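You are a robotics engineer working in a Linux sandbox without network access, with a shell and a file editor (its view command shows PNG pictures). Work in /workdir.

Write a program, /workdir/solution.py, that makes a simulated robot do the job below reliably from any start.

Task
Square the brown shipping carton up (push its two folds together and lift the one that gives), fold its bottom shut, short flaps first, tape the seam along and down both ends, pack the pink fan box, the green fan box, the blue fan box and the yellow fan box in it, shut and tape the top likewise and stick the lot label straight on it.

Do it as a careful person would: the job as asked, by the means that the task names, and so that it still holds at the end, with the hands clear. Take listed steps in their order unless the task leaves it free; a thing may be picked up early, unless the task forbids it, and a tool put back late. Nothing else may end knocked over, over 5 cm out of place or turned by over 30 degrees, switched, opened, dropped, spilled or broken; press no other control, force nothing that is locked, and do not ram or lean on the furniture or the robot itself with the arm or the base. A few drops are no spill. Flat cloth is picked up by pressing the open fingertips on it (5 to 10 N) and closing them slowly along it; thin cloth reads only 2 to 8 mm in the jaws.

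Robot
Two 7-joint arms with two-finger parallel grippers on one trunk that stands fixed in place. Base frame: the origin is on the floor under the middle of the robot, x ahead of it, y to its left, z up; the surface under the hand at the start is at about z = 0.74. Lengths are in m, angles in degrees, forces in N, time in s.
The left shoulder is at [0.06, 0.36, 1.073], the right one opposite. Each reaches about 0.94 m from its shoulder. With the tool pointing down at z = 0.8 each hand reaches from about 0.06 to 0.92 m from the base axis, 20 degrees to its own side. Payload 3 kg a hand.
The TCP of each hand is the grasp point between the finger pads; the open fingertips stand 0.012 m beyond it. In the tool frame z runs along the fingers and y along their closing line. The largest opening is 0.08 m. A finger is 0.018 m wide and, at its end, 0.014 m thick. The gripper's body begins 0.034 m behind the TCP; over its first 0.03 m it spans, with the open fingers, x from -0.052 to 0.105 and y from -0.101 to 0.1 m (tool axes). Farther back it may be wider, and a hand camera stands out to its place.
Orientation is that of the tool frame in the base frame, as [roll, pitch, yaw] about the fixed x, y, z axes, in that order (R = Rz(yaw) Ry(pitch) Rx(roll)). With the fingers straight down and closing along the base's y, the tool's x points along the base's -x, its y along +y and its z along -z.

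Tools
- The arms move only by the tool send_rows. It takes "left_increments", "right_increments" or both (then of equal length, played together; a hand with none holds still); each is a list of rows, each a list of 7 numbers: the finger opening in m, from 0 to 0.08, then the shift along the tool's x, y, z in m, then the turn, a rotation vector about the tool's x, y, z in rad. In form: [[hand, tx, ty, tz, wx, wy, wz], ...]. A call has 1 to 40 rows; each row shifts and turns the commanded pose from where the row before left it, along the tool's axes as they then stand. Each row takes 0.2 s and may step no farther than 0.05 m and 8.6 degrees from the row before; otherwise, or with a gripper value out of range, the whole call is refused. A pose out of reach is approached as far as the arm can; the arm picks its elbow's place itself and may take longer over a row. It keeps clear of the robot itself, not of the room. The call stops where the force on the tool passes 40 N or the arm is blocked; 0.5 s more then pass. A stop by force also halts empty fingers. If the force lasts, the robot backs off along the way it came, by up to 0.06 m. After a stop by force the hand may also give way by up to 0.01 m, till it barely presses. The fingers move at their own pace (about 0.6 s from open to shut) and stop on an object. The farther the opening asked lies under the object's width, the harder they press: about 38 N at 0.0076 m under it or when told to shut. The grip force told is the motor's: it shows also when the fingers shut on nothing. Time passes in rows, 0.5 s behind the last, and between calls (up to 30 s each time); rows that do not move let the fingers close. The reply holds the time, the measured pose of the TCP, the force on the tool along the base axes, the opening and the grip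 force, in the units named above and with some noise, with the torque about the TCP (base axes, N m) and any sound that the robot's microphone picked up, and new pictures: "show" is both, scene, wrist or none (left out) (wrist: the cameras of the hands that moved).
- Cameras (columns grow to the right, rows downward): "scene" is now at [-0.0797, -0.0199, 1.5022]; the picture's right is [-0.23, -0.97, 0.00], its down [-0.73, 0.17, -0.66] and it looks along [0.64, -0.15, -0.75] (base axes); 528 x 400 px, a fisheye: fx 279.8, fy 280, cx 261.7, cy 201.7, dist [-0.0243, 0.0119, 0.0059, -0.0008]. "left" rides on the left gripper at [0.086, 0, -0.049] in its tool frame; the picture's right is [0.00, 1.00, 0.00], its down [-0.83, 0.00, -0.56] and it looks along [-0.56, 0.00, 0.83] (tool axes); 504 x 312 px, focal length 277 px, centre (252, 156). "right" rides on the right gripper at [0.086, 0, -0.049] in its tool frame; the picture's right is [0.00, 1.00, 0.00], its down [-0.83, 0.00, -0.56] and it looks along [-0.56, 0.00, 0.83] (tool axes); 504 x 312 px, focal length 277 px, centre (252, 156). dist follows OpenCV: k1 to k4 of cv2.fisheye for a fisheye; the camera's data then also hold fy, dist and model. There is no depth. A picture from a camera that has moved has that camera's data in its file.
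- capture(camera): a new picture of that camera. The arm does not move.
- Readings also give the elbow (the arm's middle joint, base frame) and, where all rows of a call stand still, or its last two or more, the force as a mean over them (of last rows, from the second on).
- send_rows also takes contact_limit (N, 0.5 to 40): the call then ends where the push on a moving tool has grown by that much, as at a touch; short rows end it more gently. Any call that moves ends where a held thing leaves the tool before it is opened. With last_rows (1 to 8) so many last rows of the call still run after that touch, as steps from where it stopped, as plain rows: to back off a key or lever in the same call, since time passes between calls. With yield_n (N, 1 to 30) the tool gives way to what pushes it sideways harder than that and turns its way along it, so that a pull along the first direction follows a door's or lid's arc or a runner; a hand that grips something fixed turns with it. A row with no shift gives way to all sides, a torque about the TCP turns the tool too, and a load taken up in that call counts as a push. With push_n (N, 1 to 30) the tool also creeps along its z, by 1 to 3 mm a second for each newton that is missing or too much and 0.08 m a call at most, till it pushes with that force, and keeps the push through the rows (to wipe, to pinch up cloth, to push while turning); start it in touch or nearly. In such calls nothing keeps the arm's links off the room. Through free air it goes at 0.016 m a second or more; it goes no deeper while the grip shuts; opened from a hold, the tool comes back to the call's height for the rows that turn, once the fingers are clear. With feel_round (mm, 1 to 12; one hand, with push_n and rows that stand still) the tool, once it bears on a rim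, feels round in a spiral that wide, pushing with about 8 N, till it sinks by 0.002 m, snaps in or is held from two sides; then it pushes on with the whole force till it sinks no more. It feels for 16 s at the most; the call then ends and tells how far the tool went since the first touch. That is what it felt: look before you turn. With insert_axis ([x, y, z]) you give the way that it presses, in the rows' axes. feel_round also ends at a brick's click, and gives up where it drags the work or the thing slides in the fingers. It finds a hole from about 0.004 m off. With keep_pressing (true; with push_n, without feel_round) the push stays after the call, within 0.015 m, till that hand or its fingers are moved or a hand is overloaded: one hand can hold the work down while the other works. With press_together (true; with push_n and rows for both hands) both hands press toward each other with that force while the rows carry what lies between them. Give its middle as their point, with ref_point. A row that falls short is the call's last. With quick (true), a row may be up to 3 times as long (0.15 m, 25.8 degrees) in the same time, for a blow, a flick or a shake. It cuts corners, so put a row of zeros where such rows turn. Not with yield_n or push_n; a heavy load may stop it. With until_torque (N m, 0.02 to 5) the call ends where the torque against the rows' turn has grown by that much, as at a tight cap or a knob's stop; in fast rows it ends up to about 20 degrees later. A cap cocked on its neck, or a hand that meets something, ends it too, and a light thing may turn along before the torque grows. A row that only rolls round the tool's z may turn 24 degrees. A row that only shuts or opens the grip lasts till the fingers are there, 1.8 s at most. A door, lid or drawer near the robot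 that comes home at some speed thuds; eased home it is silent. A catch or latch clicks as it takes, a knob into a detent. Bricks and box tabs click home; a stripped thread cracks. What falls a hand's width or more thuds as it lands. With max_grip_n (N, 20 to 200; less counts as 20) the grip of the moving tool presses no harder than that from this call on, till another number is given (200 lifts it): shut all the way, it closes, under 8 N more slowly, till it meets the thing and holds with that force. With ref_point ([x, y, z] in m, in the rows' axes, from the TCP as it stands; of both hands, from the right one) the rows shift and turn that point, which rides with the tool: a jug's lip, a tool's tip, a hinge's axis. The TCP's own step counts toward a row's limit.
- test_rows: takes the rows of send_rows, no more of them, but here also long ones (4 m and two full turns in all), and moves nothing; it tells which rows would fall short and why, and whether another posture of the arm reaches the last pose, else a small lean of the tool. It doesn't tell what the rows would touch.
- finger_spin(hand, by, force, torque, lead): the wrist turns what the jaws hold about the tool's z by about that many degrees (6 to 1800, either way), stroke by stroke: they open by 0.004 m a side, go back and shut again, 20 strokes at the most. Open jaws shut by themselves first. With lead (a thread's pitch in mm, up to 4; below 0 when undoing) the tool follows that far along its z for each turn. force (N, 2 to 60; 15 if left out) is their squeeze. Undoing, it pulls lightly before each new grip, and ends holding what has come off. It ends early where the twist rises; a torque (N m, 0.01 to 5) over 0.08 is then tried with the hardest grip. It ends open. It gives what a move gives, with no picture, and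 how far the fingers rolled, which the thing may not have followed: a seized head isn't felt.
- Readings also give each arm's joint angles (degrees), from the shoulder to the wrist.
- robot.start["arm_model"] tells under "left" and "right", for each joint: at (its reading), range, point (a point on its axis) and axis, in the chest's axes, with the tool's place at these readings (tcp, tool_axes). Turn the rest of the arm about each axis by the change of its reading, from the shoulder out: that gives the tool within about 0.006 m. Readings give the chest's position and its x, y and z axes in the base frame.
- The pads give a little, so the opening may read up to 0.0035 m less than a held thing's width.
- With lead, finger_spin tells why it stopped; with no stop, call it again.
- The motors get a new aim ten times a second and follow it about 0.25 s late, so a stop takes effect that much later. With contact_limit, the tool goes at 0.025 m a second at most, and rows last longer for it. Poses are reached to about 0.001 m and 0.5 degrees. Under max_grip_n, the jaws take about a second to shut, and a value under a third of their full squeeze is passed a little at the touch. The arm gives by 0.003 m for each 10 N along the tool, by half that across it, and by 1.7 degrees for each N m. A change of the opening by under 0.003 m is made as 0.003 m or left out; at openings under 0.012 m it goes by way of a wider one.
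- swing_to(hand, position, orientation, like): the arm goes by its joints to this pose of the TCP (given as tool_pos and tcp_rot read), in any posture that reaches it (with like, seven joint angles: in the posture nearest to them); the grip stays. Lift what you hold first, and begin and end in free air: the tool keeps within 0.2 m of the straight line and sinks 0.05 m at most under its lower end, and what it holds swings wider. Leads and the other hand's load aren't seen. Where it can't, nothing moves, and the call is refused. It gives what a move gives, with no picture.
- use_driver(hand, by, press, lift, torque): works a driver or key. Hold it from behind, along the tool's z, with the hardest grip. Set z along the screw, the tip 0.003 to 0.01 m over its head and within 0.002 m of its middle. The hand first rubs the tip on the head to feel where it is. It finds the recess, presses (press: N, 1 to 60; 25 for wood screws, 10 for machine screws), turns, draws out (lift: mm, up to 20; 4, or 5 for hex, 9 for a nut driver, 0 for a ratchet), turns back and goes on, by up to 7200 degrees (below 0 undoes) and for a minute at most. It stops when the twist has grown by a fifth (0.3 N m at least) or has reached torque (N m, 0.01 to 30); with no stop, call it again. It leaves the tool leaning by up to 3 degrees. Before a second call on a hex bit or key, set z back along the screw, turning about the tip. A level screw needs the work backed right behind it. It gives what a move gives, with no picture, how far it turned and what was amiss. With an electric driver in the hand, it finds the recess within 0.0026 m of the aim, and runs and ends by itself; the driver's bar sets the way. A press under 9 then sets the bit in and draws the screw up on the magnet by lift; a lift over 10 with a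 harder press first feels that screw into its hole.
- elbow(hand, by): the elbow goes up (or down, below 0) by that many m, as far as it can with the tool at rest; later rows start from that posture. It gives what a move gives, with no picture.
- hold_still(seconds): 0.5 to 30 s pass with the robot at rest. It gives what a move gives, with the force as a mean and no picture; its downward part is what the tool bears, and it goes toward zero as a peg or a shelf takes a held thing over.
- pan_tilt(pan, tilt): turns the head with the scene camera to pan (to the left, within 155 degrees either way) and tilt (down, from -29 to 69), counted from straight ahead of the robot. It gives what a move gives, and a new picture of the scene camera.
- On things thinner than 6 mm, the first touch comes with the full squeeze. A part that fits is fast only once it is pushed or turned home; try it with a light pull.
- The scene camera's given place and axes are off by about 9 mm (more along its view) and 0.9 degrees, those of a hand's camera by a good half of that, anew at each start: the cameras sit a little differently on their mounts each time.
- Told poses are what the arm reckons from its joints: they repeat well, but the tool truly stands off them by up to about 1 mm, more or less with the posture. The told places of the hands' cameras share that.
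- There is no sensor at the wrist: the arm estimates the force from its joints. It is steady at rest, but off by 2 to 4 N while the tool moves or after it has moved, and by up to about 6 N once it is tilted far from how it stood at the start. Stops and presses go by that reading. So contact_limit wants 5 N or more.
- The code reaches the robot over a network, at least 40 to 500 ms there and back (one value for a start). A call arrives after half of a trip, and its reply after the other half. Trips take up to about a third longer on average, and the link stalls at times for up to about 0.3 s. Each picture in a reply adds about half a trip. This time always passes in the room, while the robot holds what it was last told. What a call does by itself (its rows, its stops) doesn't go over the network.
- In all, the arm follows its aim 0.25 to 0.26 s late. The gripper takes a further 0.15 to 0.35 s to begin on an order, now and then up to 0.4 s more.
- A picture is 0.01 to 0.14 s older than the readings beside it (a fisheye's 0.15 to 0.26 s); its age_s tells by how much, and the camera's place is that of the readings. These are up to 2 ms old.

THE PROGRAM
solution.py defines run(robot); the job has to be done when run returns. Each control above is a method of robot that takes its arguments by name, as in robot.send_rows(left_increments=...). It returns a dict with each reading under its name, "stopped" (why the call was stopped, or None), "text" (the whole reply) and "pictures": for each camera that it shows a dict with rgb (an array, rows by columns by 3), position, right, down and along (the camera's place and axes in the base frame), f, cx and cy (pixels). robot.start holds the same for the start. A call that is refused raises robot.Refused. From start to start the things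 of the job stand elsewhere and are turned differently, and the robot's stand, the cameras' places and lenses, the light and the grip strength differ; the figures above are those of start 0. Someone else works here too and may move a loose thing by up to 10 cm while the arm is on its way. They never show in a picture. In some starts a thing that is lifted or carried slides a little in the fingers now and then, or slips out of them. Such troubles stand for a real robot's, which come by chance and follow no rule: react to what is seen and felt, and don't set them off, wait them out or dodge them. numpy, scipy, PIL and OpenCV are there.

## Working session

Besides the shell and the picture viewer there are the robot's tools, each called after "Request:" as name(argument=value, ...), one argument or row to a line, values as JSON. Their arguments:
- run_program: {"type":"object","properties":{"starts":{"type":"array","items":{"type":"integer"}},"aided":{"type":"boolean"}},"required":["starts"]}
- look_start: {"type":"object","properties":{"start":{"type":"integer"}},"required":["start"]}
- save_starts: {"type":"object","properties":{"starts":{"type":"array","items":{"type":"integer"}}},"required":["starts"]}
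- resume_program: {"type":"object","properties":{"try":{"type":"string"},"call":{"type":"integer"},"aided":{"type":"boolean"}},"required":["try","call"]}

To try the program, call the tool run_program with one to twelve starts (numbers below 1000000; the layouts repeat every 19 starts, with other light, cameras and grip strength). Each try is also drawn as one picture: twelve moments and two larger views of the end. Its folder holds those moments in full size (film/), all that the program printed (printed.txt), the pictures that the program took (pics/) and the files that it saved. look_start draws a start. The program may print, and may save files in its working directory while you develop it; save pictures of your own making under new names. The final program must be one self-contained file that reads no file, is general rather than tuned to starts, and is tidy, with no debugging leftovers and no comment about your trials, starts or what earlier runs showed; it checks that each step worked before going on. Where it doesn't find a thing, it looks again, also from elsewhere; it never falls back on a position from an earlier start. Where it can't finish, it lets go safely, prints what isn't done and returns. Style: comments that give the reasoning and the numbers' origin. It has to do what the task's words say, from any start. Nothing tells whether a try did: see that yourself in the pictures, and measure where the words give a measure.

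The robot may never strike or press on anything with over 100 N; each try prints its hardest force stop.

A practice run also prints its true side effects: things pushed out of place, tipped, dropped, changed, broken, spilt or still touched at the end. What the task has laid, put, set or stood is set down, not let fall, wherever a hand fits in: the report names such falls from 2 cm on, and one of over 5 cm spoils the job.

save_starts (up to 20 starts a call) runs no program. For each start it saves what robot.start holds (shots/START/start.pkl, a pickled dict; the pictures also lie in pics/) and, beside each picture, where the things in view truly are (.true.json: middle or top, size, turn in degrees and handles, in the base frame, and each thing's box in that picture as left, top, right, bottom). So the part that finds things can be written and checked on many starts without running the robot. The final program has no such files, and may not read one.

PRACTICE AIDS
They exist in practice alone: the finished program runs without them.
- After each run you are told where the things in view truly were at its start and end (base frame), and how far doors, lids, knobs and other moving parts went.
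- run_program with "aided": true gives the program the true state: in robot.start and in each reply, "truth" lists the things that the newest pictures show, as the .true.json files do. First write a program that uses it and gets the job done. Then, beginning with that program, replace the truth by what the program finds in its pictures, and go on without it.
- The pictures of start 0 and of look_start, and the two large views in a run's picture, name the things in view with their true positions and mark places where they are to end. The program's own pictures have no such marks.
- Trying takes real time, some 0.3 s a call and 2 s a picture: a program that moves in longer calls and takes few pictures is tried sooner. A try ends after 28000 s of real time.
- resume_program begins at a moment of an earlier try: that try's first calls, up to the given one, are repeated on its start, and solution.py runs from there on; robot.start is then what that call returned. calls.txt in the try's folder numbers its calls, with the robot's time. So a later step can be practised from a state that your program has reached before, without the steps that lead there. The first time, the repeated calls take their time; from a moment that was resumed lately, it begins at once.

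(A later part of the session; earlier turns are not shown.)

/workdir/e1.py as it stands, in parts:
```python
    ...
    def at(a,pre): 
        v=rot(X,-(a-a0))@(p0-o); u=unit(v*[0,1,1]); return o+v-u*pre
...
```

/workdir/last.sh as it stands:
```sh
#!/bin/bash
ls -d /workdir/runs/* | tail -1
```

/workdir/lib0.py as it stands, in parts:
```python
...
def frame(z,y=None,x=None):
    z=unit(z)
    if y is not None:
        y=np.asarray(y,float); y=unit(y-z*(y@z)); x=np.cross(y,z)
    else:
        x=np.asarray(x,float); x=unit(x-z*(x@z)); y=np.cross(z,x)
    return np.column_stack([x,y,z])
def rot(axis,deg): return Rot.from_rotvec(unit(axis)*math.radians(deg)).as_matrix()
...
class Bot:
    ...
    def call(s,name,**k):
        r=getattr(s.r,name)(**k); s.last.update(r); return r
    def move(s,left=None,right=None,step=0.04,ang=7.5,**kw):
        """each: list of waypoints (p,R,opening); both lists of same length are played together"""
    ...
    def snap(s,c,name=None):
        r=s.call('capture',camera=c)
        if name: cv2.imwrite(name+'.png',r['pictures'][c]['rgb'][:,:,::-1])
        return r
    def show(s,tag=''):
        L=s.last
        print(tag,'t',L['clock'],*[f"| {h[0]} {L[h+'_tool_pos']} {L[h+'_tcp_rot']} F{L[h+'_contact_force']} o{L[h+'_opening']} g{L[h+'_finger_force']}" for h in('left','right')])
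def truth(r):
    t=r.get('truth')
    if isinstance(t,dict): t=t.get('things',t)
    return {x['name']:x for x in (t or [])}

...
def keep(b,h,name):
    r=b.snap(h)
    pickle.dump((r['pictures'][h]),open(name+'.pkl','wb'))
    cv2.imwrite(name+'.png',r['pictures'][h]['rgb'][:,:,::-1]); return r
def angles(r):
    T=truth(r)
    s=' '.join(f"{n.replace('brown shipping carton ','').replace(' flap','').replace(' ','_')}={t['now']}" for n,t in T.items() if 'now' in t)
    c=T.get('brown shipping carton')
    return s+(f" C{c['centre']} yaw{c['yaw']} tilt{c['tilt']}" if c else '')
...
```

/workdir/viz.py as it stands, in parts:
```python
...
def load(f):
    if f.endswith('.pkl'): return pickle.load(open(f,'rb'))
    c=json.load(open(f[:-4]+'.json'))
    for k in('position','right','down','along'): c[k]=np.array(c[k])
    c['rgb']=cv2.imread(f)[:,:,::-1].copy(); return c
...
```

```bash
cd /workdir; cat > kin.py <<'EOF'
import numpy as np, pickle, math
from scipy.spatial.transform import Rotation as Rot
_S=pickle.load(open('/workdir/shots/4/start.pkl','rb')); AM=_S['arm_model']; CH=np.array([0,0,1.073])
def rodr(a,t):
    K=np.array([[0,-a[2],a[1]],[a[2],0,-a[0]],[-a[1],a[0],0]]); return np.eye(3)+math.sin(t)*K+(1-math.cos(t))*K@K
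class Arm:
    def __init__(s,h):
        m=AM[h]; s.at=np.radians(m['at']); s.ax=np.array(m['axis']); s.ax/=np.linalg.norm(s.ax,axis=1)[:,None]; s.pt=np.array(m['point'])+CH
        s.lo,s.hi=np.radians(np.array(m['range'])).T; s.tcp=np.array(m['tcp'])+CH; s.R0=Rot.from_matrix(np.array(m['tool_axes']).T).as_matrix()
    def fk(s,q):
        R=np.eye(3); t=np.zeros(3); A=[];P=[]
        for i in range(7):
            a=R@s.ax[i]; p=R@s.pt[i]+t; A.append(a);P.append(p)
            Q=rodr(a,q[i]-s.at[i]); R=Q@R; t=Q@(t-p)+p
        return R@s.tcp+t,R@s.R0,np.array(A),np.array(P)
    def ik(s,p,R,q,it=60,center=0.1):
        q=q.copy(); mid=(s.lo+s.hi)/2; hw=(s.hi-s.lo)/2
        for k in range(it):
            pp,RR,A,P=s.fk(q)
            e=np.r_[p-pp,0.3*Rot.from_matrix(R@RR.T).as_rotvec()]
            J=np.vstack([np.cross(A,pp-P).T,0.3*A.T])
            Ji=J.T@np.linalg.inv(J@J.T+1e-4*np.eye(6))
            u=(q-mid)/hw; g=-center*u**5*(k<it-15)
            d=Ji@e+(np.eye(7)-Ji@J)@g
            d*=min(1,0.2/max(1e-9,abs(d).max()))
            q=np.clip(q+d,s.lo,s.hi)
            if np.linalg.norm(e)<1e-4 and k>8 and abs(d).max()<2e-3: break
        pp,RR,A,P=s.fk(q)
        return q,np.linalg.norm(p-pp),np.degrees(np.linalg.norm(Rot.from_matrix(R@RR.T).as_rotvec())),P
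    def path(s,poses,q=None,verbose=True):
        q=s.at.copy() if q is None else q; worst=0
        for i,(p,R) in enumerate(poses):
            p0,R0,_,_=s.fk(q); rv=Rot.from_matrix(R0.T@R).as_rotvec(); n=max(1,int(max(np.linalg.norm(p-p0)/0.05,np.linalg.norm(rv)/0.2)+0.999))
            for k in range(1,n+1):
                q,ep,ea,P=s.ik(p0+(p-p0)*k/n,R0@Rot.from_rotvec(rv*k/n).as_matrix(),q,it=30)
            worst=max(worst,ep+ea*0.005)
            if verbose: print(i,np.round(p,3),np.round(np.degrees(q)).astype(int),f'err {ep*1000:.0f}mm {ea:.0f}deg elbow',np.round(P[3],2),'wrist',np.round(P[4],2),'' if ep<0.002 else '<<<<')
        return q,worst
ARM={h:Arm(h) for h in('left','right')}
EOF
cat > k1.py <<'EOF'
from kin import *
exec(open('lib0.py').read())
def hand(side,c,beta,tilt,half=0.1215):
    # side=+1 left, -1 right; beta: turn about y (0: camera up; + : camera toward robot); tilt>0: lean toward camera side
    n=-side*Y; u=rot(Y,-beta)@Z
    t=math.radians(tilt)
    z=n*math.cos(t)-u*math.sin(t); R=frame(z,x=u)
    tip=np.array([0.009*np.sign(tilt),0,0.012])
    return c-n*half-R@tip,R
for c in ([0.55,-0.15,0],[0.68,-0.25,0],[0.48,-0.1,0]):
  c=np.array(c)
  for side,h in((1,'left'),(-1,'right')):
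    print(h,c)
    P=[hand(side,c+Z*0.86,0,30)]+[hand(side,c+Z*1.0,b,30-80*b/180) for b in range(0,181,30)]+[hand(side,c+Z*0.815,180,-50)]
    ARM[h].path(P)
EOF
python3 k1.py
```

```text
left [ 0.55 -0.15  0.  ]
0 [ 0.55  -0.014  0.858] [  9  31  20 120  91  42  36] err 0mm 0deg elbow [0.28 0.3  1.31] wrist [0.5  0.13 1.02] 
1 [ 0.55  -0.014  0.998] [  7  13  22 124  82  46  54] err 0mm 0deg elbow [0.2  0.31 1.36] wrist [0.48 0.14 1.15] 
2 [ 0.553 -0.014  0.996] [  4  15  24 127 106  53   5] err 0mm 0deg elbow [0.21 0.32 1.36] wrist [0.47 0.16 1.12] 
3 [ 0.557 -0.016  0.996] [  0  21  23 125 105  68 -29] err 0mm 0deg elbow [0.25 0.33 1.34] wrist [0.5  0.19 1.08] 
4 [ 0.543 -0.015  1.   ] [ -2  25  23 120  92  77 -54] err 0mm 0deg elbow [0.26 0.33 1.33] wrist [0.53 0.2  1.07] 
5 [ 0.547 -0.014  0.998] [  0  26  21 113  75  76 -73] err 0mm 0deg elbow [0.27 0.33 1.32] wrist [0.56 0.19 1.1 ] 
6 [ 0.55  -0.014  1.   ] [  5  19  20 114  62  63 -89] err 0mm 0deg elbow [0.24 0.32 1.35] wrist [0.53 0.15 1.15] 
7 [ 0.55  -0.014  1.003] [ 12  11  21 122  54  37 -99] err 0mm 0deg elbow [0.19 0.3  1.37] wrist [0.46 0.11 1.17] 
8 [ 0.55  -0.014  0.818] [  11   34   25  118   68   22 -123] err 0mm 0deg elbow [0.29 0.28 1.29] wrist [0.48 0.08 1.01] 
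right [ 0.55 -0.15  0.  ]
0 [ 0.55  -0.286  0.858] [ -1  24  -8 129  70  70  29] err 0mm 0deg elbow [ 0.26 -0.38  1.33] wrist [ 0.51 -0.43  1.03] 
1 [ 0.55  -0.286  0.998] [ -1   6  -9 131  63  75  44] err 0mm 0deg elbow [ 0.17 -0.37  1.38] wrist [ 0.49 -0.43  1.16] 
2 [ 0.553 -0.286  0.996] [ -4   9 -10 135  78  83   6] err 0mm 0deg elbow [ 0.19 -0.38  1.37] wrist [ 0.47 -0.46  1.12] 
3 [ 0.557 -0.284  0.996] [ -8  18  -9 128  80  98 -27] err 0mm 0deg elbow [ 0.23 -0.4   1.35] wrist [ 0.5  -0.49  1.08] 
4 [ 0.543 -0.285  1.   ] [-10  23  -7 121  70 107 -57] err 0mm 0deg elbow [ 0.25 -0.4   1.33] wrist [ 0.53 -0.5   1.07] 
5 [ 0.547 -0.286  0.998] [ -8  23  -6 114  58 105 -83] err 0mm 0deg elbow [ 0.25 -0.4   1.33] wrist [ 0.57 -0.48  1.11] 
6 [ 0.55  -0.286  1.   ] [  -4   13   -5  119   49   89 -105] err 0mm 0deg elbow [ 0.21 -0.38  1.36] wrist [ 0.55 -0.44  1.17] 
7 [ 0.55  -0.286  1.003] [   0   -1   -3  133   47   61 -122] err 0mm 0deg elbow [ 0.14 -0.36  1.39] wrist [ 0.48 -0.38  1.19] 
8 [ 0.55  -0.286  0.818] [  -1   23    0  132   62   47 -143] err 0mm 0deg elbow [ 0.26 -0.36  1.33] wrist [ 0.5  -0.37  1.02] 
left [ 0.68 -0.25  0.  ]
0 [ 0.68  -0.114  0.858] [16 53 20 83 71 39 59] err 0mm 0deg elbow [0.34 0.25 1.2 ] wrist [0.6  0.04 1.  ] 
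1 [ 0.68  -0.114  0.998] [18 38 17 88 68 44 71] err 0mm 0deg elbow [0.3  0.26 1.27] wrist [0.6  0.05 1.13] 
2 [ 0.683 -0.114  0.996] [ 8 40 28 92 91 40 19] err 0mm 0deg elbow [0.31 0.28 1.27] wrist [0.59 0.06 1.1 ] 
3 [ 0.687 -0.116  0.996] [  3  47  32  88  92  53 -17] err 0mm 0deg elbow [0.34 0.3  1.24] wrist [0.62 0.09 1.07] 
4 [ 0.673 -0.115  1.   ] [  2  51  31  82  80  65 -39] err 0mm 0deg elbow [0.35 0.31 1.22] wrist [0.64 0.1  1.06] 
5 [ 0.677 -0.114  0.998] [  7  54  27  71  63  71 -55] err 0mm 0deg elbow [0.35 0.29 1.2 ] wrist [0.67 0.1  1.08] 
6 [ 0.68  -0.114  1.   ] [ 13  48  21  71  49  65 -71] err 0mm 0deg elbow [0.33 0.27 1.23] wrist [0.66 0.07 1.13] 
7 [ 0.68  -0.114  1.003] [ 21  37  15  84  37  43 -82] err 0mm 0deg elbow [0.29 0.25 1.28] wrist [0.59 0.03 1.15] 
8 [ 0.68  -0.114  0.818] [ 21  55  17  81  42  31 -95] err 0mm 0deg elbow [0.34 0.23 1.19] wrist [0.59 0.01 0.98] 
right [ 0.68 -0.25  0.  ]
0 [ 0.68  -0.386  0.858] [-10  42  -8  96  62  81  39] err 0mm 0deg elbow [ 0.33 -0.42  1.25] wrist [ 0.62 -0.53  1.02] 
1 [ 0.68  -0.386  0.998] [-10  29 -10  98  59  88  49] err 0mm 0deg elbow [ 0.28 -0.41  1.31] wrist [ 0.61 -0.54  1.15] 
2 [ 0.683 -0.386  0.996] [-16  30  -5 102  73  91  15] err 0mm 0deg elbow [ 0.28 -0.43  1.3 ] wrist [ 0.59 -0.56  1.11] 
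3 [ 0.687 -0.384  0.996] [-22  39   0  94  75 103 -15] err 0mm 0deg elbow [ 0.3  -0.46  1.27] wrist [ 0.61 -0.59  1.06] 
4 [ 0.673 -0.385  1.   ] [-25  45   3  84  67 113 -43] err 0mm 0deg elbow [ 0.32 -0.47  1.24] wrist [ 0.65 -0.6   1.06] 
5 [ 0.677 -0.386  0.998] [-23  48   4  72  54 115 -70] err 0mm 0deg elbow [ 0.33 -0.47  1.22] wrist [ 0.68 -0.59  1.1 ] 
6 [ 0.68  -0.386  1.   ] [-19  39   3  80  43 101 -98] err 0mm 0deg elbow [ 0.31 -0.44  1.27] wrist [ 0.67 -0.55  1.16] 
7 [ 0.68  -0.386  1.003] [ -15   22    3  102   40   72 -121] err 0mm 0deg elbow [ 0.25 -0.41  1.34] wrist [ 0.6  -0.48  1.19] 
8 [ 0.68  -0.386  0.818] [ -16   39    5  102   44   57 -133] err 0mm 0deg elbow [ 0.32 -0.43  1.26] wrist [ 0.62 -0.47  1.02] 
left [ 0.48 -0.1   0.  ]
0 [0.48  0.036 0.858] [  9  21  17 135  97  47  28] err 0mm 0deg elbow [0.24 0.31 1.34] wrist [0.44 0.18 1.03] 
1 [0.48  0.036 0.998] [  8   0  18 140  87  51  49] err 0mm 0deg elbow [0.13 0.32 1.39] wrist [0.41 0.19 1.15] 
2 [0.483 0.036 0.996] [  7   2  17 143 109  60   3] err 0mm 0deg elbow [0.15 0.33 1.39] wrist [0.41 0.21 1.12] 
3 [0.487 0.034 0.996] [  4  10  15 141 107  76 -32] err 0mm 0deg elbow [0.19 0.33 1.37] wrist [0.44 0.24 1.08] 
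4 [0.473 0.035 1.   ] [  2  13  14 136  93  84 -59] err 0mm 0deg elbow [0.21 0.33 1.36] wrist [0.46 0.25 1.08] 
5 [0.477 0.036 0.998] [  4  13  14 129  78  81 -80] err 0mm 0deg elbow [0.21 0.33 1.36] wrist [0.49 0.23 1.11] 
6 [0.48  0.036 1.   ] [  7   6  15 130  67  66 -95] err 0mm 0deg elbow [0.17 0.32 1.38] wrist [0.47 0.2  1.16] 
7 [0.48  0.036 1.003] [  13   -3   19  138   62   39 -107] err 0mm 0deg elbow [0.11 0.32 1.39] wrist [0.4  0.15 1.18] 
8 [0.48  0.036 0.818] [  13   24   21  132   85   25 -138] err 0mm 0deg elbow [0.25 0.29 1.33] wrist [0.42 0.12 1.02] 
right [ 0.48 -0.1   0.  ]
0 [ 0.48  -0.236  0.858] [  4  15  -7 143  77  65  24] err 0mm 0deg elbow [ 0.22 -0.36  1.36] wrist [ 0.44 -0.38  1.03] 
1 [ 0.48  -0.236  0.998] [  4  -6  -8 146  66  69  44] err 0mm 0deg elbow [ 0.11 -0.37  1.4 ] wrist [ 0.42 -0.38  1.16] 
2 [ 0.483 -0.236  0.996] [  3  -2 -11 149  82  77   3] err 0mm 0deg elbow [ 0.13 -0.37  1.39] wrist [ 0.41 -0.41  1.12] 
3 [ 0.487 -0.234  0.996] [  1   8 -13 143  82  94 -32] err 0mm 0deg elbow [ 0.18 -0.38  1.37] wrist [ 0.43 -0.44  1.08] 
4 [ 0.473 -0.235  1.   ] [  0  13 -12 137  72 103 -62] err 0mm 0deg elbow [ 0.21 -0.38  1.36] wrist [ 0.47 -0.45  1.08] 
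5 [ 0.477 -0.236  0.998] [  2  12 -11 131  61 100 -86] err 0mm 0deg elbow [ 0.2  -0.37  1.37] wrist [ 0.5  -0.43  1.11] 
6 [ 0.48  -0.236  1.   ] [   5    2   -9  134   52   83 -105] err 0mm 0deg elbow [ 0.15 -0.36  1.39] wrist [ 0.48 -0.39  1.17] 
7 [ 0.48  -0.236  1.003] [   9  -13   -5  147   50   55 -119] err 0mm 0deg elbow [ 0.07 -0.36  1.4 ] wrist [ 0.4  -0.34  1.19] 
8 [ 0.48  -0.236  0.818] [  11   16   -3  144   74   43 -149] err 0mm 0deg elbow [ 0.22 -0.33  1.36] wrist [ 0.43 -0.31  1.03] 
```

```bash
cd /workdir; cat > e2.py <<'EOF'
def hand(side,c,beta,tilt,half=0.1215):
    n=-side*Y; u=rot(Y,-beta)@Z
    t=math.radians(tilt)
    z=n*math.cos(t)-u*math.sin(t); R=frame(z,x=u)
    tip=np.array([0.009*np.sign(tilt),0,0.012])
    return c-n*half-R@tip,R,0.06
def run(robot):
    b=Bot(robot)
    c=np.array([0.541,-0.163,0.829])
    def both(L,**k): return b.move(left=[hand(1,*a) for a in L],right=[hand(-1,*a) for a in L],**k)
    both([(c+Z*0.2,20,20,0.15),(c,20,20,0.14),(c,20,20,0.127)]); b.show('near')
    both([(c,20,20,0.1215)],step=0.003); b.show('touch')
    both([(c,20,20,0.119)],step=0.003); b.show('touch')
    both([(c,20,20,0.1165)],step=0.003); b.show('touch'); print(angles(b.snap('scene')))
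    h=0.1165
    both([(c+Z*0.10,20,20,h)],step=0.02); b.show('up')
    both([(c+Z*0.10,be,20,h) for be in range(15,-71,-5)]); b.show('turned'); print(angles(keep(b,'scene','a')))
    c2=np.array([0.541,-0.163,0.74+0.135])
    both([(c2+Z*0.01,-70,20,h)],step=0.02); b.show('low')
    both([(c2,-70,20,h)],step=0.003); b.show('low')
    both([(c2,-70,20,0.135)],step=0.004); b.show('free')
    both([(c2+Z*0.05,-50,20,0.17),(c2+Z*0.25,0,60,0.2)]); b.show('free'); r=keep(b,'scene','b'); print(angles(r))
    for t in r['truth']: print(t)
EOF
cat lib0.py e2.py > solution.py
```

```text
(no output)
```

Request:
resume_program(
  try="013_start4",
  call=33,
  aided=true,
)

```text
start 4: the program ran to its end; ended at 93 s after 13 calls; force stops 1, the hardest at 53 N; side effects: none; picture: runs/014_start4/film.png
truly, at the start (base frame, m): brown shipping carton middle [0.545, -0.085, 0.742], turned -90.0 degrees; pink fan box middle [0.51, 0.115, 0.759], turned 0.0 degrees; brown shipping carton inside top [0.5, -0.085, 0.828], turned -90.0 degrees; green fan box middle [0.643, 0.307, 0.759], turned 76.0 degrees; blue fan box middle [0.512, 0.334, 0.759], turned 163.0 degrees; yellow fan box middle [0.744, 0.33, 0.759], turned -110.0 degrees; lot label middle [0.695, 0.13, 0.815], turned -90.0 degrees; brown shipping carton left wall middle [0.545, -0.05, 0.749], turned to 2.0 degrees (shut 90.0, open 0.0); brown shipping carton left bottom flap middle [0.455, -0.05, 0.749], turned to 0.0 degrees (shut 90.0, open 0.0); brown shipping carton front bottom flap middle [0.451, -0.085, 0.742], turned to 0.0 degrees (shut 90.0, open 0.0); brown shipping carton left top flap middle [0.635, -0.05, 0.749], turned to 0.0 degrees (shut 90.0, open 0.0); brown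 shipping carton back wall middle [0.545, -0.255, 0.752], turned to 178.0 degrees (shut 90.0, open 0.0); brown shipping carton front top flap middle [0.639, -0.085, 0.742], turned to 0.0 degrees (shut 90.0, open 0.0); brown shipping carton back bottom flap middle [0.451, -0.255, 0.752], turned to 0.0 degrees (shut 90.0, open 0.0); brown shipping carton back top flap middle [0.639, -0.255, 0.752], turned to 0.0 degrees (shut 90.0, open 0.0); label feeder middle [0.721, 0.13, 0.777], turned -90.0 degrees
truly, at the end (base frame, m): brown shipping carton middle [0.537, -0.163, 0.742], turned -89.0 degrees; pink fan box middle [0.51, 0.115, 0.759], turned 0.0 degrees; green fan box middle [0.643, 0.307, 0.759], turned 76.0 degrees; blue fan box middle [0.512, 0.334, 0.759], turned 163.0 degrees; yellow fan box middle [0.744, 0.33, 0.759], turned -110.0 degrees; lot label middle [0.695, 0.13, 0.815], turned -90.0 degrees; brown shipping carton back wall middle [0.537, -0.162, 0.915], turned to 90.0 degrees (shut 90.0, open 0.0); brown shipping carton back top flap middle [0.631, -0.161, 0.915], turned to 0.1 degrees (shut 90.0, open 0.0); brown shipping carton left wall middle [0.535, -0.041, 0.829], turned to 90.0 degrees (shut 90.0, open 0.0); brown shipping carton right wall middle [0.539, -0.284, 0.829], turned to 90.0 degrees (shut 90.0, open 0.0); brown shipping carton back bottom flap middle [0.443, -0.164, 0.915], turned to 0.0 degrees (shut 90.0, open 0.0); brown shipping carton left top flap middle [0.625, -0.039, 0.829], turned to 0.0 degrees (shut 90.0, open 0.0); brown shipping carton right bottom flap middle [0.449, -0.286, 0.828], turned to -0.0 degrees (shut 90.0, open 0.0); brown shipping carton right top flap middle [0.629, -0.283, 0.828], turned to -0.0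 degrees (shut 90.0, open 0.0); brown shipping carton left bottom flap middle [0.445, -0.042, 0.829], turned to 0.0 degrees (shut 90.0, open 0.0); red tape gun middle [0.589, -0.511, 0.769], turned 10.0 degrees
truly, parts that move: brown shipping carton left wall turns from 90 (shut) to 0 (open) degrees: 2 at the start, 2 to 135 on the way, 90 at the end; brown shipping carton left bottom flap turns from 90 (shut) to 0 (open) degrees: 0 at the start, 0 to 0 on the way, 0 at the end; brown shipping carton front bottom flap turns from 90 (shut) to 0 (open) degrees: 0 at the start, 0 to 2.5 on the way, 1.2 at the end; brown shipping carton left top flap turns from 90 (shut) to 0 (open) degrees: 0 at the start, 0 to 0 on the way, 0 at the end; brown shipping carton back wall turns from 90 (shut) to 0 (open) degrees: 178 at the start, 45 to 178 on the way, 90 at the end; brown shipping carton front top flap turns from 90 (shut) to 0 (open) degrees: 0 at the start, 0 to 0.1 on the way, 0.1 at the end; brown shipping carton back bottom flap turns from 90 (shut) to 0 (open) degrees: 0 at the start, 0 to 0 on the way, 0 at the end; brown shipping carton back top flap turns from 90 (shut) to 0 (open) degrees: 0 at the start, 0 to 0.1 on the way, 0.1 at the end
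828], 'size': [0.228, 0.158], 'yaw': -89.0}
{'name': 'green fan box', 'centre': [0.643, 0.307, 0.759], 'size': [0.13, 0.045, 0.038], 'yaw': 76.0, 'tilt': 0, 'foot_top_z': [0.74, 0.778]}
{'name': 'blue fan box', 'centre': [0.512, 0.334, 0.759], 'size': [0.13, 0.045, 0.038], 'yaw': 163.0, 'tilt': 0, 'foot_top_z': [0.74, 0.778]}
{'name': 'yellow fan box', 'centre': [0.744, 0.33, 0.759], 'size': [0.13, 0.045, 0.038], 'yaw': -110.0, 'tilt': 0, 'foot_top_z': [0.74, 0.778]}
{'name': 'lot label', 'centre': [0.695, 0.13, 0.815], 'size': [0.076, 0.114, 0.0], 'yaw': -90.0, 'tilt': 0, 'foot_top_z': [0.814, 0.816]}
{'name': 'brown shipping carton back wall', 'centre': [0.537, -0.162, 0.915], 'moves': 'turns', 'axis': [-1.0, -0.02, 0.0], 'pivot': [0.539, -0.282, 0.913], 'now': 90.0, 'shut_open': [90.0, 0.0]}
{'name': 'brown shipping carton back top flap', 'centre': [0.631, -0.161, 0.915], 'handles': [[0.666, -0.16, 0.915]], 'moves': 'turns', 'axis': [-0.02, 1.0, 0.0], 'pivot': [0.588, -0.162, 0.915], 'now': 0.1, 'shut_open': [90.0, 0.0]}
{'name': 'brown shipping carton left wall', 'centre': [0.535, -0.041, 0.829], 'moves': 'turns', 'axis': [-1.0, -0.02, 0.0], 'pivot': [0.535, -0.042, 0.914], 'now': 90.0, 'shut_open': [90.0, 0.0]}
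{'name': 'brown shipping carton back bottom flap', 'centre': [0.443, -0.164, 0.915], 'handles': [[0.409, -0.203, 0.915]], 'moves': 'turns', 'axis': [0.02, -1.0, 0.0], 'pivot': [0.486, -0.163, 0.915], 'now': 0.0, 'shut_open': [90.0, 0.0]}
{'name': 'brown shipping carton left top flap', 'centre': [0.625, -0.039, 0.829], 'handles': [[0.66, -0.039, 0.829]], 'moves': 'turns', 'axis': [0.0, 0.0, -1.0], 'pivot': [0.582, -0.04, 0.829], 'now': 0.0, 'shut_open': [90.0, 0.0]}
{'name': 'brown shipping carton right bottom flap', 'centre': [0.449, -0.286, 0.828], 'handles': [[0.414, -0.286, 0.801]], 'moves': 'turns', 'axis': [0.0, 0.0, -1.0], 'pivot': [0.492, -0.285, 0.828], 'now': -0.0, 'shut_open': [90.0, 0.0]}
{'name': 'brown shipping carton left bottom flap', 'centre': [0.445, -0.042, 0.829], 'handles': [[0.411, -0.043, 0.856]], 'moves': 'turns', 'axis': [0.0, 0.0, 1.0], 'pivot': [0.489, -0.041, 0.829], 'now': 0.0, 'shut_open': [90.0, 0.0]}
{'name': 'red tape gun', 'centre': [0.589, -0.511, 0.769], 'size': [0.307, 0.125, 0.058], 'yaw': 10.0, 'tilt': 0, 'foot_top_z': [0.74, 0.798], 'handles': [[0.5, -0.544, 0.769]]}
{'name': 'label feeder', 'centre': [0.721, 0.13, 0.777], 'size': [0.12, 0.118, 0.075], 'yaw': -90.0, 'tilt': 0, 'foot_top_z': [0.74, 0.815]}
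```

```bash
cd /workdir; grep -v "^{" $(./last.sh)/printed.txt | cut -c1-330
```

```text
near t 72.8 | l [0.5433, -0.0219, 0.8248] [-133.6, -62.0, -132.9] F[0.7, 1.8, -0.3] o0.0599 g0.1 | r [0.5428, -0.3043, 0.825] [132.9, -62.0, 133.8] F[-0.3, -1.6, -1.2] o0.0599 g0.0
touch t 74.0 | l [0.5432, -0.0247, 0.8245] [-133.7, -61.9, -132.7] F[0.5, 6.2, -1.4] o0.0599 g0.1 | r [0.5425, -0.3007, 0.825] [133.1, -61.9, 133.4] F[-0.2, -5.9, -0.9] o0.0599 g0.1
touch t 75.1 | l [0.5437, -0.0248, 0.824] [-133.8, -61.9, -132.5] F[-0.1, 10.9, -1.5] o0.0599 g0.1 | r [0.5425, -0.3007, 0.8251] [133.2, -61.9, 133.2] F[-0.2, -10.7, -0.9] o0.0599 g0.1
touch t 76.2 | l [0.5446, -0.0248, 0.8242] [-133.9, -61.8, -132.4] F[-0.5, 15.6, -1.0] o0.0599 g0.0 | r [0.5424, -0.3005, 0.8252] [133.3, -61.8, 133.1] F[-0.4, -14.1, -0.5] o0.0599 g0.1
left_wall=90.2 left_top=0.0 right_bottom=-0.0 left_bottom=0.0 back_wall=89.8 front_top=0.0 front_bottom=0.1 back_top=0.0 back_bottom=0.0 C[0.541, -0.163, 0.742] yaw-90.0 tilt0
up t 78.7 | l [0.5432, -0.0274, 0.9238] [-134.4, -61.7, -132.7] F[1.2, 13.2, -3.4] o0.0599 g0.1 | r [0.5429, -0.2991, 0.9262] [133.6, -61.7, 133.6] F[0.6, -11.9, 2.3] o0.0599 g0.1
turned t 83.3 | l [0.5411, -0.0253, 0.9298] [97.9, -19.1, -20.3] F[4.5, 16.1, 5.1] o0.0594 g0.0 | r [0.5386, -0.2997, 0.9305] [-98.0, -19.2, 21.1] F[4.6, -15.0, 6.6] o0.0591 g0.0
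left_wall=90.1 left_top=0.0 back_wall=89.9 right_bottom=-0.0 left_bottom=0.0 back_top=0.1 back_bottom=0.0 front_top=0.1 front_bottom=2.5 C[0.539, -0.163, 0.744] yaw-89.0 tilt2
low t 85.5 | l [0.5405, -0.0253, 0.8862] [97.7, -19.1, -20.5] F[3.7, 18.2, 8.7] o0.0591 g0.0 | r [0.5388, -0.3003, 0.8871] [-97.9, -19.2, 21.1] F[4.2, -15.3, 7.5] o0.0591 g0.1
low t 87.1 | l [0.5409, -0.0243, 0.8752] [97.1, -19.1, -20.4] F[3.3, 17.8, 5.0] o0.0594 g0.0 | r [0.5385, -0.3002, 0.8768] [-96.9, -19.2, 20.8] F[5.6, -17.6, 5.5] o0.0599 g0.0
free t 89.1 | l [0.5365, -0.0138, 0.873] [97.0, -18.7, -21.1] F[-1.3, 1.2, -1.1] o0.0599 g0.1 | r [0.5362, -0.3119, 0.8733] [-97.0, -18.9, 21.4] F[0.9, -1.4, -1.7] o0.0599 g0.0
free t 92.4 | l [0.5406, 0.051, 1.1304] [179.9, -30.1, -89.8] F[0.6, 2.0, -1.9] o0.0599 g0.0 | r [0.54, -0.3767, 1.1313] [179.8, -30.1, 90.2] F[0.6, 0.3, -2.1] o0.0599 g0.1
back_wall=90.0 back_top=0.1 left_wall=90.0 back_bottom=0.0 left_top=0.0 right_bottom=-0.0 left_bottom=0.0 C[0.537, -0.163, 0.742] yaw-89.0 tilt0
```

View /workdir/runs/014_start4/film.png

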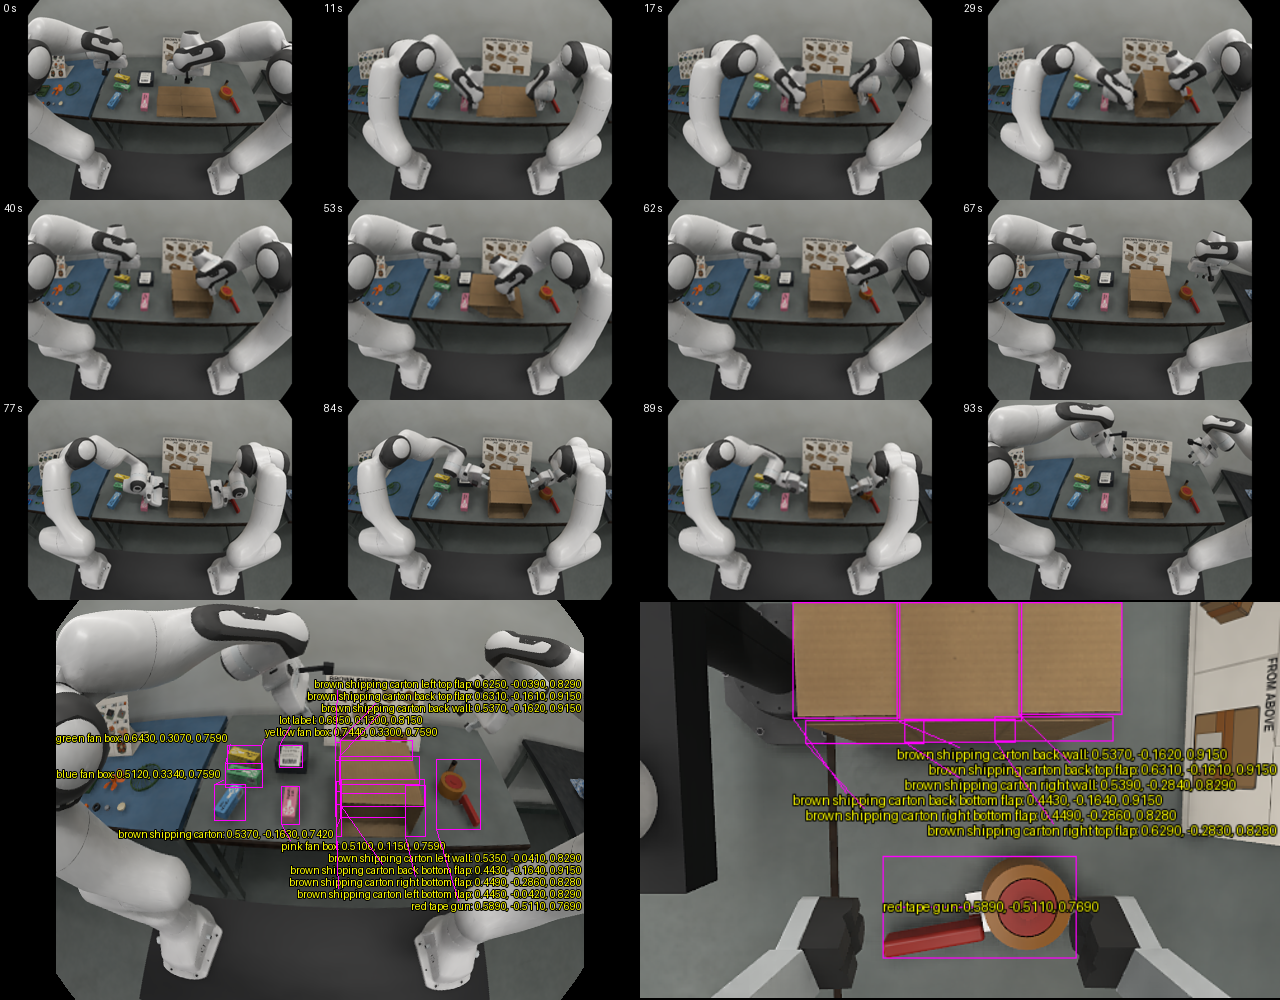

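```bash
cd /workdir; cat > e2.py <<'EOF'
def hand(side,c,beta,tilt,half=0.1215):
    n=-side*Y; u=rot(Y,-beta)@Z
    t=math.radians(tilt)
    z=n*math.cos(t)-u*math.sin(t); R=frame(z,x=u)
    tip=np.array([0.009*np.sign(tilt),0,0.012])
    return c-n*half-R@tip,R,0.06
def run(robot):
    b=Bot(robot)
    c=np.array([0.541,-0.163,0.829])
    def both(L,**k): return b.move(left=[hand(1,*a) for a in L],right=[hand(-1,*a) for a in L],**k)
    both([(c+Z*0.2,20,20,0.15),(c,20,20,0.14),(c,20,20,0.127)]); b.show('near')
    both([(c,20,20,0.1165)],step=0.003); b.show('touch'); print(angles(b.snap('scene')))
    h=0.1165
    for dz in (0.003,0.006,0.012,0.02,0.04,0.06):
        both([(c+Z*dz,20,20,h)],step=0.002); b.show('up'); print(angles(keep(b,'scene',f'u{dz*1000:.0f}')))
    b.call('hold_still',seconds=3); b.show('hold'); print(angles(b.snap('scene')))
EOF
cat lib0.py e2.py > solution.py
```

```text
(no output)
```

Request:
resume_program(
  try="013_start4",
  call=33,
  aided=true,
)

```text
start 4: the program ran to its end; ended at 95 s after 17 calls; force stops 0; side effects: pk carton right is still touched; pk carton left is still touched; picture: runs/015_start4/film.png
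truly, at the start (base frame, m): brown shipping carton middle [0.545, -0.085, 0.742], turned -90.0 degrees; pink fan box middle [0.51, 0.115, 0.759], turned 0.0 degrees; brown shipping carton inside top [0.5, -0.085, 0.828], turned -90.0 degrees; green fan box middle [0.643, 0.307, 0.759], turned 76.0 degrees; blue fan box middle [0.512, 0.334, 0.759], turned 163.0 degrees; yellow fan box middle [0.744, 0.33, 0.759], turned -110.0 degrees; lot label middle [0.695, 0.13, 0.815], turned -90.0 degrees; brown shipping carton left wall middle [0.545, -0.05, 0.749], turned to 2.0 degrees (shut 90.0, open 0.0); brown shipping carton left bottom flap middle [0.455, -0.05, 0.749], turned to 0.0 degrees (shut 90.0, open 0.0); brown shipping carton front bottom flap middle [0.451, -0.085, 0.742], turned to 0.0 degrees (shut 90.0, open 0.0); brown shipping carton left top flap middle [0.635, -0.05, 0.749], turned to 0.0 degrees (shut 90.0, open 0.0); brown shipping carton back wall middle [0.545, -0.255, 0.752], turned to 178.0 degrees (shut 90.0, open 0.0); brown shipping carton front top flap middle [0.639, -0.085, 0.742], turned to 0.0 degrees (shut 90.0, open 0.0); brown shipping carton back bottom flap middle [0.451, -0.255, 0.752], turned to 0.0 degrees (shut 90.0, open 0.0); brown shipping carton back top flap middle [0.639, -0.255, 0.752], turned to 0.0 degrees (shut 90.0, open 0.0); label feeder middle [0.721, 0.13, 0.777], turned -90.0 degrees
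truly, at the end (base frame, m): brown shipping carton middle [0.541, -0.163, 0.742], turned -90.0 degrees; pink fan box middle [0.51, 0.115, 0.759], turned 0.0 degrees; green fan box middle [0.643, 0.307, 0.759], turned 76.0 degrees; blue fan box middle [0.512, 0.334, 0.759], turned 163.0 degrees; yellow fan box middle [0.744, 0.33, 0.759], turned -110.0 degrees; lot label middle [0.695, 0.13, 0.815], turned -90.0 degrees; brown shipping carton left wall middle [0.541, -0.041, 0.829], turned to 90.1 degrees (shut 90.0, open 0.0); brown shipping carton right wall middle [0.541, -0.285, 0.829], turned to 90.1 degrees (shut 90.0, open 0.0); brown shipping carton left top flap middle [0.631, -0.041, 0.829], turned to 0.0 degrees (shut 90.0, open 0.0); brown shipping carton right top flap middle [0.631, -0.285, 0.829], turned to -0.0 degrees (shut 90.0, open 0.0); brown shipping carton right bottom flap middle [0.451, -0.285, 0.829], turned to -0.0 degrees (shut 90.0, open 0.0); brown shipping carton left bottom flap middle [0.451, -0.041, 0.829], turned to 0.0 degrees (shut 90.0, open 0.0); brown shipping carton back wall middle [0.541, -0.163, 0.915], turned to 89.9 degrees (shut 90.0, open 0.0); brown shipping carton back top flap middle [0.635, -0.163, 0.915], turned to 0.0 degrees (shut 90.0, open 0.0); brown shipping carton back bottom flap middle [0.447, -0.163, 0.915], turned to 0.0 degrees (shut 90.0, open 0.0); brown shipping carton front bottom flap middle [0.447, -0.163, 0.742], turned to 0.1 degrees (shut 90.0, open 0.0)
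truly, parts that move: brown shipping carton left wall turns from 90 (shut) to 0 (open) degrees: 2 at the start, 2 to 90.3 on the way, 90.1 at the end; brown shipping carton left bottom flap turns from 90 (shut) to 0 (open) degrees: 0 at the start, 0 to 0 on the way, 0 at the end; brown shipping carton front bottom flap turns from 90 (shut) to 0 (open) degrees: 0 at the start, 0 to 0.1 on the way, 0.1 at the end; brown shipping carton left top flap turns from 90 (shut) to 0 (open) degrees: 0 at the start, 0 to 0 on the way, 0 at the end; brown shipping carton back wall turns from 90 (shut) to 0 (open) degrees: 178 at the start, 89.7 to 178 on the way, 89.9 at the end; brown shipping carton front top flap turns from 90 (shut) to 0 (open) degrees: 0 at the start, 0 to 0 on the way, 0 at the end; brown shipping carton back bottom flap turns from 90 (shut) to 0 (open) degrees: 0 at the start, 0 to 0 on the way, 0 at the end; brown shipping carton back top flap turns from 90 (shut) to 0 (open) degrees: 0 at the start, 0 to 0 on the way, 0 at the end
 0.8275] [133.3, -61.9, 133.1] F[-0.2, -14.0, -1.1] o0.0599 g0.1
right_wall=90.2 left_wall=90.2 left_top=0.0 right_top=-0.0 right_bottom=-0.0 left_bottom=0.0 back_wall=89.9 back_top=0.0 front_bottom=0.1 back_bottom=0.0 C[0.541, -0.163, 0.742] yaw-90.0 tilt0
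up t 78.2 | l [0.5448, -0.0249, 0.8292] [-133.7, -62.0, -132.6] F[0.0, 16.0, -3.1] o0.0599 g0.0 | r [0.5431, -0.3006, 0.8305] [133.3, -61.9, 133.1] F[0.6, -14.3, -1.7] o0.0599 g0.1
right_wall=90.1 left_wall=90.1 left_top=0.0 right_top=-0.0 right_bottom=-0.0 left_bottom=0.0 back_wall=89.9 back_top=0.0 back_bottom=0.0 front_bottom=0.1 C[0.541, -0.163, 0.742] yaw-90.0 tilt0
up t 80.4 | l [0.5447, -0.0246, 0.8354] [-133.8, -62.0, -132.5] F[0.4, 17.0, -4.5] o0.0599 g0.0 | r [0.5423, -0.3003, 0.8365] [133.3, -61.8, 133.2] F[0.5, -15.0, -2.2] o0.0599 g0.0
left_wall=90.3 right_wall=90.3 left_top=0.0 right_top=-0.0 right_bottom=-0.0 left_bottom=0.0 back_wall=89.7 back_top=0.0 back_bottom=0.0 front_bottom=0.1 C[0.541, -0.163, 0.742] yaw-90.0 tilt0
up t 82.6 | l [0.5444, -0.0249, 0.8434] [-133.8, -62.0, -132.5] F[0.2, 18.9, -2.9] o0.0599 g0.0 | r [0.5427, -0.3006, 0.845] [133.3, -61.8, 133.1] F[0.4, -16.5, -2.5] o0.0599 g0.1
left_wall=90.2 right_wall=90.1 left_top=0.0 right_top=-0.0 right_bottom=-0.0 left_bottom=0.0 back_wall=89.9 back_top=0.0 back_bottom=0.0 front_bottom=0.1 C[0.541, -0.163, 0.742] yaw-90.0 tilt0
up t 86.3 | l [0.5443, -0.0249, 0.864] [-133.8, -62.0, -132.5] F[0.8, 19.0, -2.7] o0.0599 g0.0 | r [0.5425, -0.3005, 0.8654] [133.3, -61.9, 133.2] F[0.9, -16.9, -1.6] o0.0599 g0.1
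left_wall=90.2 right_wall=90.1 left_top=0.0 right_top=-0.0 right_bottom=-0.0 left_bottom=0.0 back_wall=89.9 back_top=0.0 back_bottom=0.0 front_bottom=0.1 C[0.541, -0.163, 0.742] yaw-90.0 tilt0
up t 89.8 | l [0.5446, -0.025, 0.8845] [-133.8, -62.0, -132.5] F[1.3, 19.4, -2.5] o0.0599 g0.0 | r [0.5427, -0.3004, 0.8857] [133.3, -61.8, 133.1] F[1.1, -17.3, -2.0] o0.0599 g0.0
left_wall=90.1 right_wall=90.1 left_top=0.0 right_top=-0.0 right_bottom=-0.0 left_bottom=0.0 back_wall=89.9 back_top=0.0 back_bottom=0.0 front_bottom=0.1 C[0.541, -0.163, 0.742] yaw-90.0 tilt0
hold t 94.4 | l [0.5446, -0.025, 0.8844] [-133.8, -62.0, -132.5] F[1.3, 19.2, -2.5] o0.0599 g0.1 | r [0.5427, -0.3004, 0.8856] [133.3, -61.9, 133.1] F[1.0, -17.5, -2.0] o0.0599 g0.1
left_wall=90.1 right_wall=90.1 left_top=0.0 right_top=-0.0 right_bottom=-0.0 left_bottom=0.0 back_wall=89.9 back_top=0.0 back_bottom=0.0 front_bottom=0.1 C[0.541, -0.163, 0.742] yaw-90.0 tilt0
```

```bash
cd /workdir; cat > e2.py <<'EOF'
def hand(side,c,beta,tilt,half=0.1215):
    n=-side*Y; u=rot(Y,-beta)@Z
    t=math.radians(tilt)
    z=n*math.cos(t)-u*math.sin(t); R=frame(z,x=u)
    tip=np.array([0.009*np.sign(tilt),0,0.012])
    return c-n*half-R@tip,R,0.06
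def C(r):
    c=truth(r).get('brown shipping carton'); w=truth(r).get('brown shipping carton back wall'); return c and (c['centre'],c['tilt']), w and w['centre']
def run(robot):
    b=Bot(robot)
    c=np.array([0.541,-0.163,0.85])
    def both(L,**k): return b.move(left=[hand(1,*a) for a in L],right=[hand(-1,*a) for a in L],**k)
    both([(c+Z*0.2,0,20,0.15),(c,0,20,0.14),(c,0,20,0.127)]); b.show('near')
    h=0.1165
    both([(c,0,20,h)],step=0.003); b.show('touch')
    both([(c+Z*0.04,0,20,h)],step=0.04,show='scene'); b.show('up'); print(C(b.last))
    for i in range(3): print(C(b.snap('scene')),b.last['clock'])
    both([(c+Z*0.04,0,20,0.13),(c,0,0,0.13)],step=0.02); b.show('near')
    both([(c,0,0,h)],step=0.003); b.show('touch')
    both([(c+Z*0.02,0,0,h)],step=0.005,show='scene'); b.show('up'); print(C(b.last))
    for i in range(3): print(C(b.snap('scene')),b.last['clock'])
    both([(c+Z*0.02,0,0,0.112)],step=0.003); b.show('harder')
    both([(c+Z*0.04,0,0,0.112)],step=0.005,show='scene'); b.show('up'); print(C(b.last))
    for i in range(3): print(C(b.snap('scene')),b.last['clock'])
EOF
cat lib0.py e2.py > solution.py
```

```text
(no output)
```

Request:
resume_program(
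  try="013_start4",
  call=33,
  aided=true,
)

```text
start 4: the program ran to its end; ended at 90 s after 17 calls; force stops 0; side effects: pk carton right is still touched; pk carton left is still touched; picture: runs/016_start4/film.png
truly, at the start (base frame, m): brown shipping carton middle [0.545, -0.085, 0.742], turned -90.0 degrees; pink fan box middle [0.51, 0.115, 0.759], turned 0.0 degrees; brown shipping carton inside top [0.5, -0.085, 0.828], turned -90.0 degrees; green fan box middle [0.643, 0.307, 0.759], turned 76.0 degrees; blue fan box middle [0.512, 0.334, 0.759], turned 163.0 degrees; yellow fan box middle [0.744, 0.33, 0.759], turned -110.0 degrees; lot label middle [0.695, 0.13, 0.815], turned -90.0 degrees; brown shipping carton left wall middle [0.545, -0.05, 0.749], turned to 2.0 degrees (shut 90.0, open 0.0); brown shipping carton left bottom flap middle [0.455, -0.05, 0.749], turned to 0.0 degrees (shut 90.0, open 0.0); brown shipping carton front bottom flap middle [0.451, -0.085, 0.742], turned to 0.0 degrees (shut 90.0, open 0.0); brown shipping carton left top flap middle [0.635, -0.05, 0.749], turned to 0.0 degrees (shut 90.0, open 0.0); brown shipping carton back wall middle [0.545, -0.255, 0.752], turned to 178.0 degrees (shut 90.0, open 0.0); brown shipping carton front top flap middle [0.639, -0.085, 0.742], turned to 0.0 degrees (shut 90.0, open 0.0); brown shipping carton back bottom flap middle [0.451, -0.255, 0.752], turned to 0.0 degrees (shut 90.0, open 0.0); brown shipping carton back top flap middle [0.639, -0.255, 0.752], turned to 0.0 degrees (shut 90.0, open 0.0); label feeder middle [0.721, 0.13, 0.777], turned -90.0 degrees
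truly, at the end (base frame, m): brown shipping carton middle [0.543, -0.163, 0.78], turned -90.0 degrees; pink fan box middle [0.51, 0.115, 0.759], turned 0.0 degrees; green fan box middle [0.643, 0.307, 0.759], turned 76.0 degrees; blue fan box middle [0.512, 0.334, 0.759], turned 163.0 degrees; yellow fan box middle [0.744, 0.33, 0.759], turned -110.0 degrees; lot label middle [0.695, 0.13, 0.815], turned -90.0 degrees; brown shipping carton left wall middle [0.544, -0.041, 0.865], turned to 89.2 degrees (shut 90.0, open 0.0); brown shipping carton right wall middle [0.542, -0.285, 0.868], turned to 89.2 degrees (shut 90.0, open 0.0); brown shipping carton right bottom flap middle [0.452, -0.284, 0.868], turned to -0.0 degrees (shut 90.0, open 0.0); brown shipping carton left bottom flap middle [0.454, -0.041, 0.865], turned to 0.0 degrees (shut 90.0, open 0.0); brown shipping carton left top flap middle [0.634, -0.042, 0.865], turned to 0.0 degrees (shut 90.0, open 0.0); brown shipping carton right top flap middle [0.632, -0.285, 0.868], turned to -0.0 degrees (shut 90.0, open 0.0); brown shipping carton back wall middle [0.543, -0.163, 0.954], turned to 90.8 degrees (shut 90.0, open 0.0); brown shipping carton back bottom flap middle [0.449, -0.162, 0.954], turned to 0.0 degrees (shut 90.0, open 0.0); brown shipping carton back top flap middle [0.637, -0.164, 0.954], turned to 0.0 degrees (shut 90.0, open 0.0); brown shipping carton front bottom flap middle [0.449, -0.162, 0.78], turned to 0.1 degrees (shut 90.0, open 0.0)
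truly, parts that move: brown shipping carton left wall turns from 90 (shut) to 0 (open) degrees: 2 at the start, 2 to 90.1 on the way, 89.2 at the end; brown shipping carton left bottom flap turns from 90 (shut) to 0 (open) degrees: 0 at the start, 0 to 0 on the way, 0 at the end; brown shipping carton front bottom flap turns from 90 (shut) to 0 (open) degrees: 0 at the start, 0 to 0.1 on the way, 0.1 at the end; brown shipping carton left top flap turns from 90 (shut) to 0 (open) degrees: 0 at the start, 0 to 0 on the way, 0 at the end; brown shipping carton back wall turns from 90 (shut) to 0 (open) degrees: 178 at the start, 89.9 to 178 on the way, 90.8 at the end; brown shipping carton front top flap turns from 90 (shut) to 0 (open) degrees: 0 at the start, 0 to 0 on the way, 0 at the end; brown shipping carton back bottom flap turns from 90 (shut) to 0 (open) degrees: 0 at the start, 0 to 0 on the way, 0 at the end; brown shipping carton back top flap turns from 90 (shut) to 0 (open) degrees: 0 at the start, 0 to 0 on the way, 0 at the end
near t 73.0 | l [0.5415, -0.0213, 0.8449] [-179.9, -70.0, -90.3] F[0.4, 2.4, -1.0] o0.0599 g0.1 | r [0.5408, -0.3034, 0.8453] [179.5, -70.1, 90.7] F[-0.3, -1.6, -1.2] o0.0599 g0.0
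touch t 74.6 | l [0.5429, -0.0248, 0.8439] [-179.8, -69.8, -90.2] F[-0.4, 16.3, -0.7] o0.0599 g0.1 | r [0.5409, -0.3005, 0.8457] [179.5, -69.9, 90.3] F[-0.3, -15.2, -0.3] o0.0599 g0.1
up t 75.8 | l [0.5436, -0.0248, 0.8834] [180.0, -69.7, -90.0] F[2.2, 15.8, -1.9] o0.0599 g0.0 | r [0.5406, -0.3007, 0.8845] [179.8, -69.8, 90.0] F[0.5, -15.6, -2.1] o0.0599 g0.1
(([0.541, -0.163, 0.742], 0), [0.541, -0.163, 0.915])
(([0.541, -0.163, 0.742], 0), [0.541, -0.163, 0.915]) 75.8
(([0.541, -0.163, 0.742], 0), [0.541, -0.163, 0.915]) 75.8
(([0.541, -0.163, 0.742], 0), [0.541, -0.163, 0.915]) 75.8
near t 79.3 | l [0.5414, -0.0212, 0.8502] [-78.9, -90.0, 169.1] F[-0.3, 1.7, -1.6] o0.0599 g0.1 | r [0.5411, -0.3043, 0.8503] [54.6, -89.6, -144.2] F[1.7, -1.0, -2.9] o0.0599 g0.0
touch t 81.1 | l [0.5413, -0.0276, 0.8495] [139.6, -89.8, -49.5] F[-2.6, 20.2, 1.1] o0.0602 g0.6 | r [0.5409, -0.2986, 0.8502] [87.0, -89.8, -177.0] F[0.9, -15.9, -3.0] o0.0602 g0.2
up t 82.8 | l [0.542, -0.0269, 0.8675] [158.8, -89.6, -68.8] F[-2.4, 17.5, -2.4] o0.0602 g1.2 | r [0.5412, -0.2984, 0.8695] [87.9, -89.8, -178.0] F[2.3, -16.4, -2.7] o0.0602 g0.4
(([0.542, -0.162, 0.76], 0), [0.542, -0.163, 0.934])
(([0.542, -0.162, 0.76], 0), [0.542, -0.163, 0.934]) 82.8
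(([0.542, -0.162, 0.76], 0), [0.542, -0.163, 0.934]) 82.8
(([0.542, -0.162, 0.76], 0), [0.542, -0.163, 0.934]) 82.8
harder t 86.0 | l [0.5439, -0.0272, 0.8662] [155.6, -89.7, -65.8] F[-2.8, 25.8, -2.4] o0.0602 g0.7 | r [0.5415, -0.2983, 0.8693] [115.1, -89.8, 154.5] F[2.4, -24.2, -1.9] o0.0602 g0.7
up t 87.6 | l [0.5441, -0.0278, 0.8864] [159.2, -89.7, -69.3] F[-1.6, 25.7, -6.4] o0.0602 g0.9 | r [0.5419, -0.2988, 0.8899] [120.0, -89.8, 149.6] F[2.9, -25.2, -1.9] o0.0602 g0.1
(([0.543, -0.163, 0.78], 1), [0.543, -0.163, 0.954])
(([0.543, -0.163, 0.78], 1), [0.543, -0.163, 0.954]) 87.6
(([0.543, -0.163, 0.78], 1), [0.543, -0.163, 0.954]) 87.6
(([0.543, -0.163, 0.78], 1), [0.543, -0.163, 0.954]) 87.6
```

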